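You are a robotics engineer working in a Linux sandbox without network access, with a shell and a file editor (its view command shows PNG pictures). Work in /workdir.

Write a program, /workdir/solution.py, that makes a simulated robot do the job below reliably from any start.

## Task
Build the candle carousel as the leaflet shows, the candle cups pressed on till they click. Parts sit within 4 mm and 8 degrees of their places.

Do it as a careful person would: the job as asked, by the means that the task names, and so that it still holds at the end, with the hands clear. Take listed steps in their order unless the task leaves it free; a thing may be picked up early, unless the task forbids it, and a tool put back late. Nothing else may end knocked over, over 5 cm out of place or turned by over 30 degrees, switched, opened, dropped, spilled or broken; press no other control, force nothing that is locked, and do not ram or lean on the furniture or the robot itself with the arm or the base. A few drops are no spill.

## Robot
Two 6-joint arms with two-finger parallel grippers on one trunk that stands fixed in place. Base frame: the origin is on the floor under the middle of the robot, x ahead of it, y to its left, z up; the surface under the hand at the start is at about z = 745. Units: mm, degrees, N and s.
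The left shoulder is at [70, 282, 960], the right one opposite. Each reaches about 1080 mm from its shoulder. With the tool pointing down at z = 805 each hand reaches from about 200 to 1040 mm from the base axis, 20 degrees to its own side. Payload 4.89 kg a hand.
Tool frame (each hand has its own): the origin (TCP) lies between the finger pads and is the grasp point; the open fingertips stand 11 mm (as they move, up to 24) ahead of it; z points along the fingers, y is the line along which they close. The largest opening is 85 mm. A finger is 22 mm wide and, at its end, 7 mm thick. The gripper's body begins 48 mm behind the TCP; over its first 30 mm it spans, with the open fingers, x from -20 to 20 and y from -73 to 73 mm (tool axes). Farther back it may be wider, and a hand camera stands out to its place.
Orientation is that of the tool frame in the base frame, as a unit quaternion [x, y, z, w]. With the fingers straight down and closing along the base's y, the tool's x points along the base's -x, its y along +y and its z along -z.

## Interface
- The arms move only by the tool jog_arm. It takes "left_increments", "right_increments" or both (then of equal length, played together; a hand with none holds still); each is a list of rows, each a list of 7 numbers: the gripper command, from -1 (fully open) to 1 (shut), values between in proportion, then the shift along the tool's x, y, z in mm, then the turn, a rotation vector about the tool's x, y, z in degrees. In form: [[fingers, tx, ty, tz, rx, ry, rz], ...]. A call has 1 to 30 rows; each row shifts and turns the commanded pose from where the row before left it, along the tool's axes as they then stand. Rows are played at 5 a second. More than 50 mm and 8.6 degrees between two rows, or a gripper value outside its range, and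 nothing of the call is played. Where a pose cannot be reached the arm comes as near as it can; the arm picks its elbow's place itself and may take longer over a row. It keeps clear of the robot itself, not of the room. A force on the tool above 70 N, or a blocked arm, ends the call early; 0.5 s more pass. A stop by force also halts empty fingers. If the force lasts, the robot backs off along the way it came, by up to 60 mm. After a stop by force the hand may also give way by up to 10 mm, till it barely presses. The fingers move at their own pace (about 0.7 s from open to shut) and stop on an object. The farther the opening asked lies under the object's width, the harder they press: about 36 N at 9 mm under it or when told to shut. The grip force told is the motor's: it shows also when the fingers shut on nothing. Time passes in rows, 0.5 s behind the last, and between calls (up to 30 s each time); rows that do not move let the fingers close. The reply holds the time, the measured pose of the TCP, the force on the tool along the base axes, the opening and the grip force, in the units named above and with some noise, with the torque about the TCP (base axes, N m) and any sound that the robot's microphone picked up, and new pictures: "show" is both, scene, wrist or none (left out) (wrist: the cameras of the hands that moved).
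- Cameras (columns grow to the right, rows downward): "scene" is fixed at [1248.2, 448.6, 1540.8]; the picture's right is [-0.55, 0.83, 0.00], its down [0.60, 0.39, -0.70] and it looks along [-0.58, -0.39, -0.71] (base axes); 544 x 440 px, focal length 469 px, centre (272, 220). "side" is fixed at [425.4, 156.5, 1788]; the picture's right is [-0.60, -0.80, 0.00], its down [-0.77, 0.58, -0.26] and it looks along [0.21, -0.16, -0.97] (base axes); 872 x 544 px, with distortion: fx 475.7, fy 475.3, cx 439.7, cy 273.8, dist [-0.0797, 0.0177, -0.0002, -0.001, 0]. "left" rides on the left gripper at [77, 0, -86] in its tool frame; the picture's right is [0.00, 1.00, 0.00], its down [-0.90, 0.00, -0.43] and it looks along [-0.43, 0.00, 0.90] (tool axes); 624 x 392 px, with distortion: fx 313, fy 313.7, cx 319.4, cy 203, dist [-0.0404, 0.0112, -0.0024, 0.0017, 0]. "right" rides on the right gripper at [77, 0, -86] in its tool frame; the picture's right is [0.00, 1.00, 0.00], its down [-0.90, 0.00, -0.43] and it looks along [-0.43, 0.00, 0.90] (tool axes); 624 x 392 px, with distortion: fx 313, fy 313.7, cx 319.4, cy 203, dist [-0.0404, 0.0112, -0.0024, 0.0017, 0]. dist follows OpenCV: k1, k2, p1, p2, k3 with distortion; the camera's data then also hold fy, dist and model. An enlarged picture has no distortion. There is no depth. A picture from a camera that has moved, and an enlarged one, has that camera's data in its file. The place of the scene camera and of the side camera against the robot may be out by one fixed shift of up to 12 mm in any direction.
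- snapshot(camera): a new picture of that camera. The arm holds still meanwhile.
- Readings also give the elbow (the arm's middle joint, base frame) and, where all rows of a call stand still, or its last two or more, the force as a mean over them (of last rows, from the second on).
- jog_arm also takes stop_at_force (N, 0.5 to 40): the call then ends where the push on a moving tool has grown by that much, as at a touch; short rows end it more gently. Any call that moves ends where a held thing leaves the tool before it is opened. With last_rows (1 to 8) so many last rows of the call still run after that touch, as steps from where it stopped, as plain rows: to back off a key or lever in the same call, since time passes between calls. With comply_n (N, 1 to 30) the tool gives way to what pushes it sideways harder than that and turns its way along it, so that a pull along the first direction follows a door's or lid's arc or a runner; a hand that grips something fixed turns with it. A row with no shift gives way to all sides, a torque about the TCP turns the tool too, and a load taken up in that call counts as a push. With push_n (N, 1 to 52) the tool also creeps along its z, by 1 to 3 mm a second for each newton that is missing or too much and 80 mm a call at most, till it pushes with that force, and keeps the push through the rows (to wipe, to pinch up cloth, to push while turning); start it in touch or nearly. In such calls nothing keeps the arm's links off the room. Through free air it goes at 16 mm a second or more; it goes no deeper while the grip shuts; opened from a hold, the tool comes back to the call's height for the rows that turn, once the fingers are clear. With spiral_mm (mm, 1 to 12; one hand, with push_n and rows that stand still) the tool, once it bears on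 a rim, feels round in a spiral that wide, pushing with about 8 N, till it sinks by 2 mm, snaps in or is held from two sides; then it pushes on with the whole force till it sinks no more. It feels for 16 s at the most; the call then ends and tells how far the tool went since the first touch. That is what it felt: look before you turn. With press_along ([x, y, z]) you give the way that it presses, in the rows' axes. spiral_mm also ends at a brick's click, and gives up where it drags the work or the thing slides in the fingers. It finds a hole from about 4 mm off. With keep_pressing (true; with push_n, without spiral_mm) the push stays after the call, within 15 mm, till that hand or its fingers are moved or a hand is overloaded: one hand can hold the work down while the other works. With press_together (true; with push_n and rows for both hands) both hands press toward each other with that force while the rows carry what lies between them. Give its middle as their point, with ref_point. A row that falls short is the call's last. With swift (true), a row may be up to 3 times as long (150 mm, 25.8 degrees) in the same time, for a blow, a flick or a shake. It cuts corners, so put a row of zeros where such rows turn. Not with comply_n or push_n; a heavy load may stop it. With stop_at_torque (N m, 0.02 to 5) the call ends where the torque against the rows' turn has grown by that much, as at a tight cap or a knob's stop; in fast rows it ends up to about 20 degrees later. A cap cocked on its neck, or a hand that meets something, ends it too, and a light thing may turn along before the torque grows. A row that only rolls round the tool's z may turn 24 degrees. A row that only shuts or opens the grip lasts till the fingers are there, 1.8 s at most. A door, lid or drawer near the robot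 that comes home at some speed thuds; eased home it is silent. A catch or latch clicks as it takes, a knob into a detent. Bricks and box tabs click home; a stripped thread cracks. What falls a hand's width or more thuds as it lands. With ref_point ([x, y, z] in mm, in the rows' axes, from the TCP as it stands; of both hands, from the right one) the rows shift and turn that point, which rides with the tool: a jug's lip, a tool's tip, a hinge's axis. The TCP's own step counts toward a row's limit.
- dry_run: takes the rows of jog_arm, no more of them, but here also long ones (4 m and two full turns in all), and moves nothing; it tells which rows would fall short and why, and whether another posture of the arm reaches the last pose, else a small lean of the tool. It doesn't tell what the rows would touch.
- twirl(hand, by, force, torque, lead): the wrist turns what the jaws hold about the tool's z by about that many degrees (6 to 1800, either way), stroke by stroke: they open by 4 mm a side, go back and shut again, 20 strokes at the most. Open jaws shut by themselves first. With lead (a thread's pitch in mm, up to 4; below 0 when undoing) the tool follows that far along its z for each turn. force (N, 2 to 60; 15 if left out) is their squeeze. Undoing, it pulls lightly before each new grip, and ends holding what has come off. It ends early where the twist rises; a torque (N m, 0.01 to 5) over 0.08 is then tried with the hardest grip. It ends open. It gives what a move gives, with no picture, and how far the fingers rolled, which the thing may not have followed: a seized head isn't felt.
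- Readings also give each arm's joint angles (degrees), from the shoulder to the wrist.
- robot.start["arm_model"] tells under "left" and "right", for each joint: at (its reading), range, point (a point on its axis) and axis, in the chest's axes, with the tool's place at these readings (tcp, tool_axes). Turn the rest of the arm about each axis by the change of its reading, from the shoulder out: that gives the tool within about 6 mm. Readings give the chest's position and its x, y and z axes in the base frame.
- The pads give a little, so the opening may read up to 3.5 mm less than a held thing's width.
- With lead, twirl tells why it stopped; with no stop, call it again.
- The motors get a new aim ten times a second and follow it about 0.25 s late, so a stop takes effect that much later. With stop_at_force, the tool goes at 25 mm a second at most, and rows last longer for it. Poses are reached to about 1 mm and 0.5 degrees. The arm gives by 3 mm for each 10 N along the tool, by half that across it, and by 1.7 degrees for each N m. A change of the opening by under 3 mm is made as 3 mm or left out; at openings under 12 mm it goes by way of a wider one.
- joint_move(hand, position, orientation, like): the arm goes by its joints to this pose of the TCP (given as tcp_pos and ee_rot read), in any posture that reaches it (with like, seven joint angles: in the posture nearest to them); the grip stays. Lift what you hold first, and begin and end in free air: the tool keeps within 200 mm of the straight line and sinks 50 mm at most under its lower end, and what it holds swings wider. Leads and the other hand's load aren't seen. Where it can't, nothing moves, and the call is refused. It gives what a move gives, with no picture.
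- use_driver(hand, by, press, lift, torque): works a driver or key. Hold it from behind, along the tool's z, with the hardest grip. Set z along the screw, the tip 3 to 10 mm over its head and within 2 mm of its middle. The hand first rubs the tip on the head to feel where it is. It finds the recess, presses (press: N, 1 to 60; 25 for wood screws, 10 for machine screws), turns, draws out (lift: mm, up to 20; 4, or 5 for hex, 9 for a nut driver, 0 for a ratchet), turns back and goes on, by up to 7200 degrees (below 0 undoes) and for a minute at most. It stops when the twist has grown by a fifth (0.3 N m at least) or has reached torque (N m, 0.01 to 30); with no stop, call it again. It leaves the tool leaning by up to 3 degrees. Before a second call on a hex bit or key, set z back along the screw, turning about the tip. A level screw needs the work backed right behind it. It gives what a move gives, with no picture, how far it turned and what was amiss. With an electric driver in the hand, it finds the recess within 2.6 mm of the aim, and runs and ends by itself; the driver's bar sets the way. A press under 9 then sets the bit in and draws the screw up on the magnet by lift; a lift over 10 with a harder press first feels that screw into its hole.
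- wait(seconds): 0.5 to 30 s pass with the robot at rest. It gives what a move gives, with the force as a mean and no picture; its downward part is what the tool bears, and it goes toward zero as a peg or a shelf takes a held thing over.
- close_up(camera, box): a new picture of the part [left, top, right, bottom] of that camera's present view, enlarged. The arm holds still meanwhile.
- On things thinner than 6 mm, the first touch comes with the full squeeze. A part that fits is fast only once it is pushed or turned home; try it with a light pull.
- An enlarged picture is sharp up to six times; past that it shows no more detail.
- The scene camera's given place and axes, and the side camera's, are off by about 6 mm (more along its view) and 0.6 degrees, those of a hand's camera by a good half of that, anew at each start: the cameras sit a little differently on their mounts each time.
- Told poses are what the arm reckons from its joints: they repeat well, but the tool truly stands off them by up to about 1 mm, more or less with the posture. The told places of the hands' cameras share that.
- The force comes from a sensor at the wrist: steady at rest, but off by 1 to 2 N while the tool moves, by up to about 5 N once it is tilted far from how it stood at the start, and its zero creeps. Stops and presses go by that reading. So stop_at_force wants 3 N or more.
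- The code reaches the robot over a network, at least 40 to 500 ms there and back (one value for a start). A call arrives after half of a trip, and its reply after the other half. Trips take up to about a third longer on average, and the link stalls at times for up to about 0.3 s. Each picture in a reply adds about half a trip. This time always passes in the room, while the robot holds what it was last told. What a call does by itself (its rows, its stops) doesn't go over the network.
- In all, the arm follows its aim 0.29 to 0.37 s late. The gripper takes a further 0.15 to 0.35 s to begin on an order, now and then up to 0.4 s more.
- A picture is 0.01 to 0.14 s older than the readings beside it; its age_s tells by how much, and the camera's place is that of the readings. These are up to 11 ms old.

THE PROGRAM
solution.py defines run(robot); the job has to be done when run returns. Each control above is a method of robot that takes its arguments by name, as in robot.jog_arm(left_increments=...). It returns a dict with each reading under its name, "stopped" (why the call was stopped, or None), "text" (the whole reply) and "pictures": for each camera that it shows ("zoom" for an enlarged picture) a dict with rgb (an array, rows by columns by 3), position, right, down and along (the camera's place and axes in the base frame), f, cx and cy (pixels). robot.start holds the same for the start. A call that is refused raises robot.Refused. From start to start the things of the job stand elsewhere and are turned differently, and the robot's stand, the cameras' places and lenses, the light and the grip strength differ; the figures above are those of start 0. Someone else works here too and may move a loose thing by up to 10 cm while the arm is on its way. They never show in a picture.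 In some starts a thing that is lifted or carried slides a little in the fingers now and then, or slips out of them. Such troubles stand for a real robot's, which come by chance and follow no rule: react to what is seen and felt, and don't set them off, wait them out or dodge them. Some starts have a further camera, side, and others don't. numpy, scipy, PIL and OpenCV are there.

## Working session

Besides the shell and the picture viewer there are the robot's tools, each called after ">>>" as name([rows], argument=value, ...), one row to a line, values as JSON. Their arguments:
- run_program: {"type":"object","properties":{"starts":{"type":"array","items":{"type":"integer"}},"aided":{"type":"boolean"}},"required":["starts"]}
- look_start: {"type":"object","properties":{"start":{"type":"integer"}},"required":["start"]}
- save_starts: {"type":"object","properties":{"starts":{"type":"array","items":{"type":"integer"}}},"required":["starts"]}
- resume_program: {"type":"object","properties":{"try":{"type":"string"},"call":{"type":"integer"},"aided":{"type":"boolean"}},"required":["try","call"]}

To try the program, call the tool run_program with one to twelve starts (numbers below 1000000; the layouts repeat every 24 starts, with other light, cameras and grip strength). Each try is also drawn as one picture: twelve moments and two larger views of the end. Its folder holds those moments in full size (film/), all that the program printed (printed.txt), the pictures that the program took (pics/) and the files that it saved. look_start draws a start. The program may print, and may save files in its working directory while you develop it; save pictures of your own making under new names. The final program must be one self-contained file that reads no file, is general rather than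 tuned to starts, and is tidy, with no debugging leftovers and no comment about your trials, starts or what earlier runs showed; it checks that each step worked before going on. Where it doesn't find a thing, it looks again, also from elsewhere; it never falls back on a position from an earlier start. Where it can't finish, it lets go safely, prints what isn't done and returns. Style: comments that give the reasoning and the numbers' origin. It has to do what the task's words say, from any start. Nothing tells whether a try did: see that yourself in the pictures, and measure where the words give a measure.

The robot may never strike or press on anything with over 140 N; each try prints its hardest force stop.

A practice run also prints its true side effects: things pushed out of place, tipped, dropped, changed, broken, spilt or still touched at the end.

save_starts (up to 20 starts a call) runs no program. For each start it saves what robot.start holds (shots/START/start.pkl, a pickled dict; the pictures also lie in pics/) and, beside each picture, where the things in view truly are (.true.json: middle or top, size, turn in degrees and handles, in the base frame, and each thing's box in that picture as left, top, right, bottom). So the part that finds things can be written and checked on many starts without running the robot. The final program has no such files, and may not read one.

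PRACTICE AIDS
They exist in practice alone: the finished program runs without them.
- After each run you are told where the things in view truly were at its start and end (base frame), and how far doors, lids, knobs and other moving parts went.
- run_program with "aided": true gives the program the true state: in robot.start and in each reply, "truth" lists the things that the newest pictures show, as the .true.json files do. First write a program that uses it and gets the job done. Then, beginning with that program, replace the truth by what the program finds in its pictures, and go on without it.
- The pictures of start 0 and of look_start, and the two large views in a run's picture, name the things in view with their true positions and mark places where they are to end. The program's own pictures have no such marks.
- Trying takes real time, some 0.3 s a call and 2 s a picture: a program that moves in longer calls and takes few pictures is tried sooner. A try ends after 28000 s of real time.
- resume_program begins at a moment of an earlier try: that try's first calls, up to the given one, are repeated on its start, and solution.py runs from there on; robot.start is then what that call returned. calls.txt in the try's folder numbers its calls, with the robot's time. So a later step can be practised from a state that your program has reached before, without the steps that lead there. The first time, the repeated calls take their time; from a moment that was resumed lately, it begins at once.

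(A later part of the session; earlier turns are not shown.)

```bash
cd /workdir && ls -la . src dev runs && wc -l src/*.py dev/*.py && cat src/a_base.py src/b_shapes.py
```

```text
.:
total 88
drwxr-xr-x  9 agent agent  4096 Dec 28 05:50 .
drwxr-xr-x 22 root  root   4096 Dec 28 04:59 ..
drwxr-xr-x  2 agent agent  4096 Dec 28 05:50 dev
-rw-r--r--  1 agent agent  1513 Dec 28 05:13 meas.py
-rw-r--r--  1 agent agent   843 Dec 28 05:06 mont.py
drwxr-xr-x  2 agent agent  4096 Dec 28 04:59 pics
drwxr-xr-x 14 agent agent  4096 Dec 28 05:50 runs
drwxr-xr-x 38 agent agent  4096 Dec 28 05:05 shots
-rw-r--r--  1 agent agent 38065 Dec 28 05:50 solution.py
drwxr-xr-x  2 agent agent  4096 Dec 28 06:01 src
drwxr-xr-x  3 agent agent  4096 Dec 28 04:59 start0
-rw-r--r--  1 agent agent   760 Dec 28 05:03 tab.py
drwxr-xr-x  2 agent agent  4096 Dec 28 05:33 tmp

dev:
total 92
drwxr-xr-x 2 agent agent 4096 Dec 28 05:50 .
drwxr-xr-x 9 agent agent 4096 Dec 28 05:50 ..
-rw-r--r-- 1 agent agent  186 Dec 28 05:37 build.py
-rw-r--r-- 1 agent agent 3999 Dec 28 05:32 bundle.py
-rw-r--r-- 1 agent agent  956 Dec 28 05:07 e1.py
-rw-r--r-- 1 agent agent 1897 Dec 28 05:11 e2.py
-rw-r--r-- 1 agent agent 1219 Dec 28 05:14 e3.py
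-rw-r--r-- 1 agent agent 2389 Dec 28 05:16 e4.py
-rw-r--r-- 1 agent agent 2531 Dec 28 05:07 explib.py
-rw-r--r-- 1 agent agent 1908 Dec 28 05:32 geo.py
-rw-r--r-- 1 agent agent 2921 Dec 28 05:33 geo2.py
-rw-r--r-- 1 agent agent 2167 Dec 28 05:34 geo3.py
-rw-r--r-- 1 agent agent 2086 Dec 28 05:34 geo4.py
-rw-r--r-- 1 agent agent 2744 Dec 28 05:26 kin.py
-rw-r--r-- 1 agent agent 1493 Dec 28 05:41 lib.py
-rw-r--r-- 1 agent agent  481 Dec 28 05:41 sv.py
-rw-r--r-- 1 agent agent  776 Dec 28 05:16 testkin.py
-rw-r--r-- 1 agent agent  512 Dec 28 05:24 util.py
-rw-r--r-- 1 agent agent 1506 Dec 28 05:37 x1.py
-rw-r--r-- 1 agent agent 2623 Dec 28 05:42 x2.py
-rw-r--r-- 1 agent agent 4105 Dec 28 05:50 x3.py
-rw-r--r-- 1 agent agent 3505 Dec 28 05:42 xlib.py

runs:
total 56
drwxr-xr-x 14 agent agent 4096 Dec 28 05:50 .
drwxr-xr-x  9 agent agent 4096 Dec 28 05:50 ..
drwxr-xr-x  3 agent agent 4096 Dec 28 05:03 002_start1
drwxr-xr-x  4 agent agent 4096 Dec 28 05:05 004_start0
drwxr-xr-x  4 agent agent 4096 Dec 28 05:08 005_start0
drwxr-xr-x  4 agent agent 4096 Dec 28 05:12 006_start0
drwxr-xr-x  4 agent agent 4096 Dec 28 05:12 006_start1
drwxr-xr-x  4 agent agent 4096 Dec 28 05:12 006_start5
drwxr-xr-x  4 agent agent 4096 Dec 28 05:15 007_start0
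drwxr-xr-x  4 agent agent 4096 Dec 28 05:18 008_start14
drwxr-xr-x  4 agent agent 4096 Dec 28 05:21 008_start48
drwxr-xr-x  4 agent agent 4096 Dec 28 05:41 009_start48
drwxr-xr-x  4 agent agent 4096 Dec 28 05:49 010_start48
drwxr-xr-x  4 agent agent 4096 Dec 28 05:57 011_start48

src:
total 64
drwxr-xr-x 2 agent agent  4096 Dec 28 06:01 .
drwxr-xr-x 9 agent agent  4096 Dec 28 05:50 ..
-rw-r--r-- 1 agent agent  2663 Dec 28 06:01 a_base.py
-rw-r--r-- 1 agent agent  7622 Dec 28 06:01 b_shapes.py
-rw-r--r-- 1 agent agent  5802 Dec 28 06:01 c_parts.py
-rw-r--r-- 1 agent agent  8659 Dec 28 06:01 d_vision.py
-rw-r--r-- 1 agent agent 10237 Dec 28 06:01 e_arm.py
-rw-r--r-- 1 agent agent 10285 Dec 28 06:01 f_room.py
   99 src/a_base.py
  157 src/b_shapes.py
  106 src/c_parts.py
  183 src/d_vision.py
  196 src/e_arm.py
  202 src/f_room.py
    4 dev/build.py
   67 dev/bundle.py
   16 dev/e1.py
   40 dev/e2.py
   30 dev/e3.py
   38 dev/e4.py
   47 dev/explib.py
   27 dev/geo.py
   35 dev/geo2.py
   24 dev/geo3.py
   27 dev/geo4.py
   48 dev/kin.py
   25 dev/lib.py
   10 dev/sv.py
   15 dev/testkin.py
   11 dev/util.py
   29 dev/x1.py
   48 dev/x2.py
   64 dev/x3.py
   54 dev/xlib.py
 1602 total
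import functools
import itertools

import cv2
import numpy as np
from scipy.spatial import ConvexHull
from scipy.spatial.transform import Rotation

X, Y, Z = np.eye(3)


# ---------------------------------------------------------------------------------------------
# Poses: 4 x 4 matrices, in mm. Angles are in degrees unless a comment says otherwise.
# ---------------------------------------------------------------------------------------------

def norm(v):
    return np.sqrt(np.sum(np.square(v), -1))


def unit(v):
    v = np.asarray(v, float)
    return v / np.maximum(norm(v), 1e-9)[..., None]


def pose(rot=np.eye(3), at=(0, 0, 0)):
    t = np.eye(4)
    t[:3, :3], t[:3, 3] = rot, at
    return t


def shift(v):
    return pose(at=v)


def turn(axis, angle):
    """The pose that turns about an axis through the origin."""
    return pose(cv2.Rodrigues(unit(axis) * np.radians(angle))[0])


def inv(t):
    return pose(t[:3, :3].T, -t[:3, :3].T @ t[:3, 3])


def move(t, points):
    return np.asarray(points, float) @ t[:3, :3].T + t[:3, 3]


def move_each(poses, points):
    """The points as each of a stack of poses moves them."""
    return points @ poses[:, :3, :3].transpose(0, 2, 1) + poses[:, None, :3, 3]


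def turn_about(point, axis, angle):
    return shift(point) @ turn(axis, angle) @ shift(-np.asarray(point, float))


def rotvec(rot):
    """Rotation vector, in radians."""
    return Rotation.from_matrix(rot[..., :3, :3]).as_rotvec()


def angle_between(a, b):
    return np.degrees(np.arccos(np.clip(np.sum(unit(a) * unit(b), -1), -1, 1)))


def swing(a, b):
    """The smallest turn that takes direction a to direction b."""
    axis = np.cross(a, b)
    if norm(axis) < 1e-9:
        axis = np.cross(a, X if abs(unit(a)[0]) < 0.9 else Y)
    return turn(axis, angle_between(a, b))


def heading(v):
    return np.degrees(np.arctan2(v[..., 1], v[..., 0]))


def wrap(angle, period=360.0):
    return (angle + period / 2) % period - period / 2


def ring(radius, angle, z=0.0):
    a = np.radians(angle)
    return np.stack(np.broadcast_arrays(radius * np.cos(a), radius * np.sin(a), z), -1).astype(float)


def skew(v):
    return np.cross(np.eye(3), v)


def nudged(t, step, pivot):
    """Pose t, shifted by step[:3] and turned by step[3:] (radians) about a pivot."""
    rot = cv2.Rodrigues(np.asarray(step[3:], float))[0]
    return pose(rot @ t[:3, :3], rot @ (t[:3, 3] - pivot) + pivot + step[:3])


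def offset(t, ref, point=(0, 0, 0)):
    """How far pose t stands off ref: the shift of one of its points, then the turn in radians."""
    return np.r_[move(t, point) - move(ref, point), rotvec(t[:3, :3] @ ref[:3, :3].T)]


# ---------------------------------------------------------------------------------------------
# Shapes: what is needed of a rigid thing to find it in a picture and to keep clear of it.
# ---------------------------------------------------------------------------------------------

class Shape:
    """A union of convex solids.

    solids: for each, rows (outward normal, distance from the origin).
    edges:  rows (point, tangent, the normals of the two faces that meet there, 1 if it is a crease,
            the radius if they are strips of one curved face). With no crease it shows only on the outline.
    skin:   rows (point, normal) spread over the surface, with the name of its colour in paint.
    """

    def __init__(self, solids, edges, skin, paint):
        self.solids, self.edges, self.skin, self.paint = solids, edges, skin, paint
        self.planes = np.vstack(solids)
        self.starts = np.cumsum([0] + [len(s) for s in solids[:-1]])
        self.points = np.vstack([edges[edges[:, 12] > 0, :3], skin[:, :3]])
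        self.corners = self.points[ConvexHull(self.points).vertices]
        self.low, self.high = self.points.min(0), self.points.max(0)
        self.middle = (self.low + self.high) / 2
        self.radius = norm(self.corners - self.middle).max()

    def __add__(self, other):
        return Shape(self.solids + other.solids, np.vstack([self.edges, other.edges]),
                     np.vstack([self.skin, other.skin]), np.r_[self.paint, other.paint])

    def placed(self, t):
        rot = t[:3, :3].T
        solids = [np.c_[s[:, :3] @ rot, s[:, 3] + s[:, :3] @ rot @ t[:3, 3]] for s in self.solids]
        e = self.edges
        edges = np.c_[move(t, e[:, :3]), e[:, 3:6] @ rot, e[:, 6:9] @ rot, e[:, 9:12] @ rot, e[:, 12:]]
        return Shape(solids, edges, np.c_[move(t, self.skin[:, :3]), self.skin[:, 3:] @ rot], self.paint)

    def distance(self, points):
        """Signed distance from the surface; never too large, a little too small off the corners."""
        heights = self.planes[:, :3] @ points.T - self.planes[:, 3:]
        return np.maximum.reduceat(heights, self.starts).min(0)

    def nearest(self, groups, cap):
        """For each group of points, the distance of the nearest one, or cap if that is less."""
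        group, index = np.nonzero(np.all((groups > self.low - cap) & (groups < self.high + cap), -1))
        least = np.full(len(groups), float(cap))
        if len(group):
            np.minimum.at(least, group, self.distance(groups[group, index]))
        return least

    def hides(self, points, eye, grow=-0.3):
        """Which points have this shape between them and the eye.

        The first 2.5 mm of a ray don't count, so the rim of a bore shows although solids have no bores.
        """
        rays = eye - points
        heights = self.planes[:, :3] @ points.T - self.planes[:, 3:] - grow
        rates = self.planes[:, :3] @ unit(rays).T + 1e-12
        crossing = -heights / rates
        enter = np.maximum.reduceat(np.where(rates < 0, crossing, 2.5), self.starts)
        leave = np.minimum.reduceat(np.where(rates > 0, crossing, norm(rays)), self.starts)
        return (leave > enter).any(0)

    def showing(self, eye):
        """The edges on the outline and the creases between faces turned to the eye.

        Gives their points, their tangents and weights: a crease counts half, as the light may hide it.
        """
        rays = eye - self.edges[:, :3]
        first = np.einsum("ij,ij->i", rays, self.edges[:, 6:9])
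        second = np.einsum("ij,ij->i", rays, self.edges[:, 9:12])
        outline = first * second < 0
        keep = outline | (first > 0) & (self.edges[:, 12] > 0)
        e, first, second, outline = self.edges[keep], first[keep], second[keep], outline[keep]
        # On a curved face the outline runs where the normal is square to the ray, between two strips.
        between = np.where(outline, first / (first - second + 1e-12) - 0.5, 0) * e[:, 13]
        return e[:, :3] + between[:, None] * (e[:, 9:12] - e[:, 6:9]), e[:, 3:6], np.where(outline, 1.0, 0.5)


def along(a, b, step):
    """Points at most a step apart on the line from a to b."""
    n = int(np.ceil(norm(b - a) / step))
    return a + (np.arange(n)[:, None] + 0.5) / n * (b - a)


def edge_rows(points, tangent, first, second, crease, radius=0.0):
    return np.c_[np.hstack(np.broadcast_arrays(points, tangent, first, second)),
                 np.tile([crease, radius], (len(points), 1))]


def lathe(colour, profile, step=1.5):
    """A turned piece. Its profile (radius, height) runs from the bottom, up the outside and in at the top."""
    profile = np.array(profile, float)
    normals = unit(np.diff(profile, axis=0)[:, ::-1] * [1, -1])
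    solids, edges, skin = [], [], []

    def circle(radius, spacing, least):
        n = max(least, int(2 * np.pi * radius / spacing))
        return np.arange(n) * 360 / n

    for a, b, n in zip(profile, profile[1:], normals):
        if b[1] > a[1]:
            sides = ring(n[0], np.arange(0, 360, 15), n[1])
            solids.append(np.vstack([np.c_[sides, np.full(24, n @ a)], [0, 0, -1, -a[1]], [0, 0, 1, b[1]]]))
            az = np.arange(0, 360, 10)
            for r, z in along(a, b, step):
                edges.append(edge_rows(ring(r, az, z), ring(-n[1], az, n[0]),
                                       ring(n[0], az - 5, n[1]), ring(n[0], az + 5, n[1]), 0, r / n[0]))
        if b[1] >= a[1]:
            for r, z in along(a, b, 2 * step):
                az = circle(r, 2 * step, 8)
                skin.append(np.c_[ring(r, az, z), ring(n[0], az, n[1])])
    for (r, z), n1, n2 in zip(profile[1:], normals, normals[1:]):
        az = circle(r, step, 16)
        edges.append(edge_rows(ring(r, az, z), ring(1, az + 90), ring(n1[0], az, n1[1]), ring(n2[0], az, n2[1]),
                               angle_between(n1, n2) > 30))
    skin = np.vstack(skin)
    return Shape(solids, np.vstack(edges), skin, np.full(len(skin), colour))


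def hull(colour, points, step=1.5):
    """The convex piece that has these corners."""
    points = np.array(points, float)
    h = ConvexHull(points)
    edges, skin = [], []
    for i, (face, others) in enumerate(zip(h.simplices, h.neighbors)):
        normal = h.equations[i, :3]
        for k, j in enumerate(others):
            bend = angle_between(normal, h.equations[j, :3])
            a, b = points[np.delete(face, k)]
            if j > i and bend > 0.5:
                edges.append(edge_rows(along(a, b, step), unit(b - a), normal, h.equations[j, :3], bend > 30))
        a, b, c = points[face]
        n = int(np.ceil(norm(np.cross(b - a, c - a)) / (8 * step * step)))
        # Steps of these two irrational lengths spread any number of points evenly over a square.
        uv = (0.3 + np.arange(n)[:, None] * [0.7549, 0.5698]) % 1
        uv = np.where(uv.sum(1, keepdims=True) > 1, 1 - uv, uv)
        skin.append(np.c_[a + uv @ [b - a, c - a], np.tile(normal, (n, 1))])
    skin = np.vstack(skin)
    planes = np.unique(np.round(h.equations * [1, 1, 1, -1], 5) + 0.0, axis=0)
    return Shape([planes], np.vstack(edges), skin, np.full(len(skin), colour))


def corners(xs, ys, zs):
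    return list(itertools.product(xs, ys, zs))


def box(colour, xs, ys, zs, step=1.5):
    return hull(colour, corners(xs, ys, zs), step)


def join(shapes):
    return sum(shapes[1:], shapes[0])


def around(shape, radius, count):
    """Copies of a shape, evenly spaced on a circle; the first stands on the x axis."""
    return join([shape.placed(turn(Z, 360 * k / count) @ shift(radius * X)) for k in range(count)])
```

```bash
cd /workdir && cat src/c_parts.py src/d_vision.py
```

```text
# ---------------------------------------------------------------------------------------------
# The kit, the workplace and the gripper. Sizes were measured in enlarged pictures. A part's
# origin is the middle of its underside, as it sits in the carousel, with z up.
# ---------------------------------------------------------------------------------------------

def peg(colour, radius, foot, top):
    return lathe(colour, [(0, foot), (radius, foot), (radius, top - 1), (radius - 1, top), (0, top)])


def tab(foot):
    """The flat peg that takes a vane: 7.5 x 4 mm, 12 high, tapered at the top."""
    return hull("wood", corners((-3.75, 3.75), (-2, 2), (foot, foot + 10))
                + corners((-2.9, 2.9), (-1.2, 1.2), [foot + 11.6]))


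def make_vane():
    """A block with an upright slot, and a blade along x that is pitched by 28 degrees."""
    block = box("beige", (-7.55, 7.55), (-5.55, 5.55), (0, 15))
    mouths = []
    for z, normal, x, y in ((15, Z, 4.05, 2.1), (0, -Z, 4.8, 2.9)):  # The lower mouth has a lead-in.
        rim = np.array([(x, y, z), (-x, y, z), (-x, -y, z), (x, -y, z)])
        mouths += [edge_rows(along(a, b, 1.0), unit(b - a), normal, normal, 1)
                   for a, b in zip(rim, np.roll(rim, 1, 0))]
    block = Shape(block.solids, np.vstack([block.edges, *mouths]), block.skin, block.paint)
    outline = [(7.55, 5.2), (53.9, 17), (56.8, 16.7), (59.3, 15.1), (63.2, 8.9), (65.2, 2.9)]
    blade = hull("beige", [p for x, y in outline for p in corners([x], (-y, y), (-0.85, 0.85))])
    return block + blade.placed(shift(8 * Z) @ turn(X, 28))


PIN_CIRCLE, PEG_CIRCLE, TAB_CIRCLE = 74.0, 33.0, 37.0
BASE_TOP, BUSH_TOP = 17.9, 39.8
SOCKET = [(2.6, 1.4), (4, 0)]  # The chamfered mouth of the hole that goes over a 5 mm peg.

BASE = join([
    lathe("brown", [(0, 0), (93, 0), (93, 10.7), (88, 13.4), (88, BASE_TOP), (0, BASE_TOP)], 3),
    lathe("brass", [(0, BASE_TOP), (8.95, BASE_TOP), (8.95, 38.8), (7.95, BUSH_TOP), (4.1, BUSH_TOP),
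                    (2.7, 38.4), (2.7, BASE_TOP)]),
    around(peg("brass", 2.92, BASE_TOP, 23.8), PIN_CIRCLE, 3)])

SHAPES = {
    "cup": lathe("brass", [(3, 1.4), (4.4, 0), (12.45, 0), (12.45, 4.9), (10.5, 7.05), (10.5, 21), (8.7, 21),
                           (7.25, 19.3), (7.25, 9)]),
    "spindle": lathe("steel", [(0, 0), (1.5, 0), (2.5, 1.5), (2.5, 137), (1, 140), (0, 140)])
    + lathe("brass", [(2.5, 24.2), (7.95, 24.2), (7.95, 27.3), (2.5, 27.3)]),
    "turntable": lathe("white", [*SOCKET, (46, 0), (46.9, 1), (46.9, 5), (45.9, 6), (9, 6), (9, 23), (8, 24),
                                 (2.6, 24), (2.6, 2)], 2) + around(peg("wood", 2.4, 6, 14.9), PEG_CIRCLE, 3),
    "tree": lathe("wood", [*SOCKET, (8.5, 0), (8.5, 12), (0, 12)])
    + lathe("green", [(8.5, 12), (10.9, 12), (10.9, 20), (8, 24.3), (9.7, 24.9), (5.2, 34.1), (7.1, 34.9),
                      (0.55, 49), (0, 49)]),
    "candle": lathe("red", [(0, 0), (5.9, 0), (6.9, 1), (6.9, 46), (2.45, 56), (0, 56)])
    + lathe("white", [(0, 56), (0.8, 56), (0.8, 61.8), (0, 61.8)]),
    "hub": join([lathe("brown", [*SOCKET, (45, 0), (45.85, 0.9), (45.85, 5), (44.9, 6), (9.9, 6), (9.9, 23.5),
                                 (9.4, 24), (2.4, 24)], 2),
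                 peg("brass", 2.4, 24, 32), around(tab(6), TAB_CIRCLE, 6)]),
    "vane": make_vane(),
    "finial": lathe("brass", [*SOCKET, (8.3, 0), (9, 0.7), (9, 11), (4.65, 14.1), (7.25, 19.2), (0.55, 32), (0, 32)]),
}

RING = lathe("wood", [(7.3, 0), (14.2, 0), (14.2, 10), (8.3, 10), (7.3, 9), (7.3, 0)])
STAND = box("wood", (-9, 9), (-8, 8), (0, 10)) + tab(10)
HOLDER = lathe("wood", [(0, 0), (9.5, 0), (9.5, 18), (4, 18), (4, 0)])

# The workplace, in the frame of the cutting mat: the origin is the middle of its top, x points away
# from the robot. The empty stands and rings are fixed to the mat; the table stands between two walls.
MAT_THICKNESS = 9.0
TABLE_HEIGHT = 745.0
BASE_ON_MAT = shift([20, 0, 0])
MAT = box("teal", (-150, 150), (-420, 420), (-MAT_THICKNESS, 0), 6)
FIXTURES = ([(RING, shift([-34, y, 0])) for y in (144, 194, 244)]
            + [(STAND, shift([44, side * y, 0])) for side in (-1, 1) for y in (150, 220, 290)]
            + [(HOLDER, shift([-24, -136, 0]))])
TABLE = box("white", (-195, 700), (-590, 570), (-50, -MAT_THICKNESS), 100)
WALLS = join([box("white", (-1500, 900), (-900, -590), (-800, 1200), 200),
              box("white", (-420, 900), (570, 900), (-800, 1200), 200),
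              box("white", (-1500, -420), (660, 900), (-800, 1200), 200)])


def fingertip(opening):
    """How far the fingertips stand ahead of the TCP; they swing on links 57.2 mm long."""
    return -33 + np.sqrt(57.2 ** 2 - (opening / 2 - 5.5) ** 2)


PAD = box("black", (-11, 11), (0, 7.5), (-38, 0), 3)
FINGER = join([PAD, hull("black", corners((-7.5, 7.5), [7.5], (-2, -38)) + corners((-7.5, 7.5), [14], (-6, -38)), 3)])
PALM = join([box("black", (-19.5, 19.5), (-42, 42), (-100, -48), 6),
             lathe("black", [(0, -200), (40, -200), (40, -95), (0, -95)], 8),
             box("black", (66, 98), (-16, 16), (-119, -82), 6),  # the camera
             box("black", (35, 70), (-10, 10), (-122, -95), 6),  # its stalk
             box("black", (-57, -28), (-22, 22), (-123, -84), 6)])


@functools.lru_cache(None)
def fingers(opening):
    """Both fingers with their links, in the tool's frame."""
    y, z = opening / 2, fingertip(opening)
    links = [(y, z - 38), (y + 17, z - 35), (y + 33, z - 44), (y + 33, z - 52),
             (65 + opening / 12, -68 - opening / 4), (58, -80 - opening / 6), (8, -60)]
    side = FINGER.placed(shift([0, y, z])) + hull("black", [(x, *p) for p in links for x in (-19.5, 19.5)], 4)
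    return side + side.placed(turn(Z, 180))


@functools.lru_cache(None)
def gripper(opening):
    return fingers(opening) + PALM


# ---------------------------------------------------------------------------------------------
# Pictures, and fitting a shape to the edges in them.
# ---------------------------------------------------------------------------------------------

def sample(image, uv):
    """The image at any array of (column, row) places; zero outside."""
    flat = uv.reshape(-1, 2).astype(np.float32)
    count = len(flat)
    flat = np.vstack([flat, np.zeros((256 - count % 256, 2), np.float32)]).reshape(-1, 256, 2)
    values = cv2.remap(image, flat, None, cv2.INTER_LINEAR)
    return values.reshape(-1, *image.shape[2:])[:count].reshape(*uv.shape[:-1], *image.shape[2:])


def tones(rgb):
    """Lightness, red against green and blue against green, as logarithms: shade changes only the first."""
    r, g, b = cv2.split(np.log(rgb.astype(np.float32) + 12))
    return cv2.merge([(r + g + b) / 3, r - g, b - g])


def hidden(points, eye, blockers):
    """Which points have one of these shapes, each at its pose, between them and the eye."""
    rays = unit(points - eye)
    covered = np.zeros(len(points), bool)
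    for shape, t in blockers:
        middle = move(t, shape.middle) - eye
        near = ~covered & (middle @ middle - (rays @ middle) ** 2 < (shape.radius + 1) ** 2)
        if near.any():
            back = inv(t)
            covered[near] = shape.hides(move(back, points[near]), move(back, eye), 0.5)
    return covered


class View:
    """An enlarged (so undistorted) picture. The camera's pose has x to the right, y down and z ahead."""

    def __init__(self, picture, mount=np.eye(4)):
        axes = np.column_stack([picture["right"], picture["down"], picture["along"]])
        self.told = pose(Rotation.from_matrix(axes).as_matrix(), picture["position"])
        self.camera = self.told @ mount
        self.f, self.centre = picture["f"], np.array([picture["cx"], picture["cy"]])
        self.rgb = picture["rgb"]
        self.size = np.array(self.rgb.shape[1::-1])
        self.tool, self.blockers = None, []  # for a hand camera: the tool's pose, and the fingers with their load
        self.slopes = {}

    @property
    def eye(self):
        return self.camera[:3, 3]

    def project(self, points):
        q = (points - self.eye) @ self.camera[:3, :3]
        return self.centre + self.f * q[..., :2] / np.maximum(q[..., 2:], 1e-3)

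    def rays(self, uv):
        xy = (uv - self.centre) / self.f
        return np.concatenate([xy, np.ones_like(xy[..., :1])], -1) @ self.camera[:3, :3].T

    def at_height(self, uv, z):
        rays = self.rays(np.asarray(uv, float))
        return self.eye + rays * ((z - self.eye[2]) / rays[..., 2:])

    def scale(self, point):
        """Pixels for each mm at that point."""
        return self.f / max(np.dot(point - self.eye, self.camera[:3, 2]), 1.0)

    def sees(self, points, blockers=()):
        """Which points lie in the picture with nothing known in front of them."""
        uv = self.project(points)
        seen = np.all((uv > 2) & (uv < self.size - 3), 1)
        seen[seen] = ~hidden(points[seen], self.eye, [*self.blockers, *blockers])
        return seen

    def slope(self, level):
        """Gradients by column and by row, at a blur of about 2 ** level pixels.

        Lightness counts for less than hue, which plays down shadows and the mat's grid. A step
        of 1 in a tone gives a peak of about 1 at every level.
        """
        if level not in self.slopes:
            image = self.rgb.astype(np.float32)
            for _ in range(level):
                image = cv2.pyrDown(image)
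            image = tones(cv2.GaussianBlur(image, (0, 0), 1.0)) * np.float32([0.8, 1.2, 1.2])
            self.slopes[level] = [cv2.Sobel(image, -1, dx, 1 - dx, scale=0.42) for dx in (1, 0)]
        return self.slopes[level]

    def edge_strength(self, uv, normals, level):
        """From 0 to 1: how clear an edge runs across these normals at these places."""
        gx, gy = (sample(g, uv / 2 ** level) for g in self.slope(level))
        nx, ny = normals[..., :1], normals[..., 1:]
        strength = np.maximum(norm(gx * nx + gy * ny) - 1.2 * norm(gy * nx - gx * ny), 0)
        return strength / (strength + 0.1)


def visible_edges(shape, t, view, blockers=()):
    """The edges that a view shows of a shape at pose t, as rows (point, tangent), and their weights."""
    eye = move(inv(t), view.eye)
    points, tangents, weights = shape.showing(eye)
    index = np.flatnonzero(view.sees(move(t, points), blockers))
    index = index[::len(index) // 800 + 1]
    index = index[~shape.hides(points[index], eye)]
    return np.c_[points, tangents][index], weights[index]


def match_edges(edges, t, view, reach):
    """Looks up to `reach` mm to both sides of each edge for the nearest clear edge in the picture.

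    Gives the points, the direction in space in which each was looked for, how far off the edge
    was found (mm) and how clear it is (0 to 1).
    """
    points, tangents = move(t, edges[:, :3]), edges[:, 3:6] @ t[:3, :3].T
    across = unit(np.cross(points - view.eye, tangents))
    uv = view.project(points)
    run = unit(view.project(points + 0.1 * tangents) - uv)
    normals = run[:, ::-1] * [1, -1]
    rate = np.sum((view.project(points + across) - uv) * normals, 1)
    normals, rate = normals * np.sign(rate)[:, None], np.abs(rate) + 1e-6
    span = max(reach * np.median(rate), 3.0)
    level = int(np.clip(np.log2(span / 6), 0, 3))
    steps = np.linspace(-span, span, 25)
    strength = view.edge_strength(uv[:, None] + steps[:, None] * normals[:, None], normals[:, None], level)
    before, here, after = strength[:, :-2], strength[:, 1:-1], strength[:, 2:]
    merit = np.where((here >= before) & (here > after), here, 0) * np.exp(-2 * (steps[1:-1] / span) ** 2)
    rows, best = np.arange(len(uv)), merit.argmax(1)
    a, b, c = before[rows, best], here[rows, best], after[rows, best]
    found = steps[best + 1] + span / 12 * np.clip(0.5 * (c - a) / np.maximum(2 * b - a - c, 1e-6), -0.5, 0.5)
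    return points, across, found / rate, np.where(merit[rows, best] > 0, b, 0)


def edge_terms(edges, weights, t, view, reach, pivot):
    """One view's normal equations for a shift of the shape and a turn about the pivot.

    The errors of neighbouring edge points go together, so a view counts as 25 separate
    measurements at most, each good to 0.15 mm or 0.7 pixels, or less in the coarse rounds.
    """
    if len(edges) < 6:
        return np.zeros((6, 6)), np.zeros(6)
    points, across, miss, clear = match_edges(edges, t, view, reach)
    noise = max(0.15, 0.7 / view.scale(pivot))
    w = weights * clear ** 2 / (1 + (miss / max(reach / 3, noise)) ** 2)
    w *= min(25 / weights.sum(), 0.3) / max(noise, reach / 8) ** 2
    rows = np.c_[across, np.cross(points - pivot, across)]
    return rows.T @ (rows * w[:, None]), rows.T @ (w * miss)


def belief(shifts, turns, axes=np.eye(4)):
    """The information matrix of a pose that is known to so many mm along, and degrees about, some axes."""
    rot = np.kron(np.eye(2), axes[:3, :3])
    spread = np.r_[np.broadcast_to(shifts, 3), np.radians(np.broadcast_to(turns, 3))]
    return rot @ np.diag(spread ** -2.0) @ rot.T


def fit(shape, guess, views, prior, reach=3.0, blockers=(), pivot=None, start=None):
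    """The pose that lays a shape's edges on those in the views; prior tells how sure the guess is."""
    pivot = shape.middle if pivot is None else pivot
    t = guess if start is None else start
    while True:
        showing = [visible_edges(shape, t, view, blockers) for view in views]
        for _ in range(3):
            point = move(t, pivot)
            info, pull = prior.copy(), prior @ offset(guess, t, pivot)
            for view, (edges, weights) in zip(views, showing):
                h, g = edge_terms(edges, weights, t, view, reach, point)
                info, pull = info + h, pull + g
            t = nudged(t, np.linalg.solve(info, pull), point)
        if reach < 0.7:
            return t
        reach *= 0.6


def support(shape, t, views, blockers=(), slack=0.5):
    """From 0 to 1: how much of a shape's visible edges the views confirm, to within `slack` mm."""
    total = confirmed = 0.0
    for view in views:
        edges, weights = visible_edges(shape, t, view, blockers)
        if len(edges) >= 6:
            within = max(slack, 1.2 / view.scale(move(t, shape.middle)))
            _, _, miss, clear = match_edges(edges, t, view, 2 * within)
            confirmed += np.sum(weights * np.minimum(clear / 0.6, 1) * np.exp(-(miss / within) ** 4))
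            total += weights.sum()
    return confirmed / max(total, 10.0)
```

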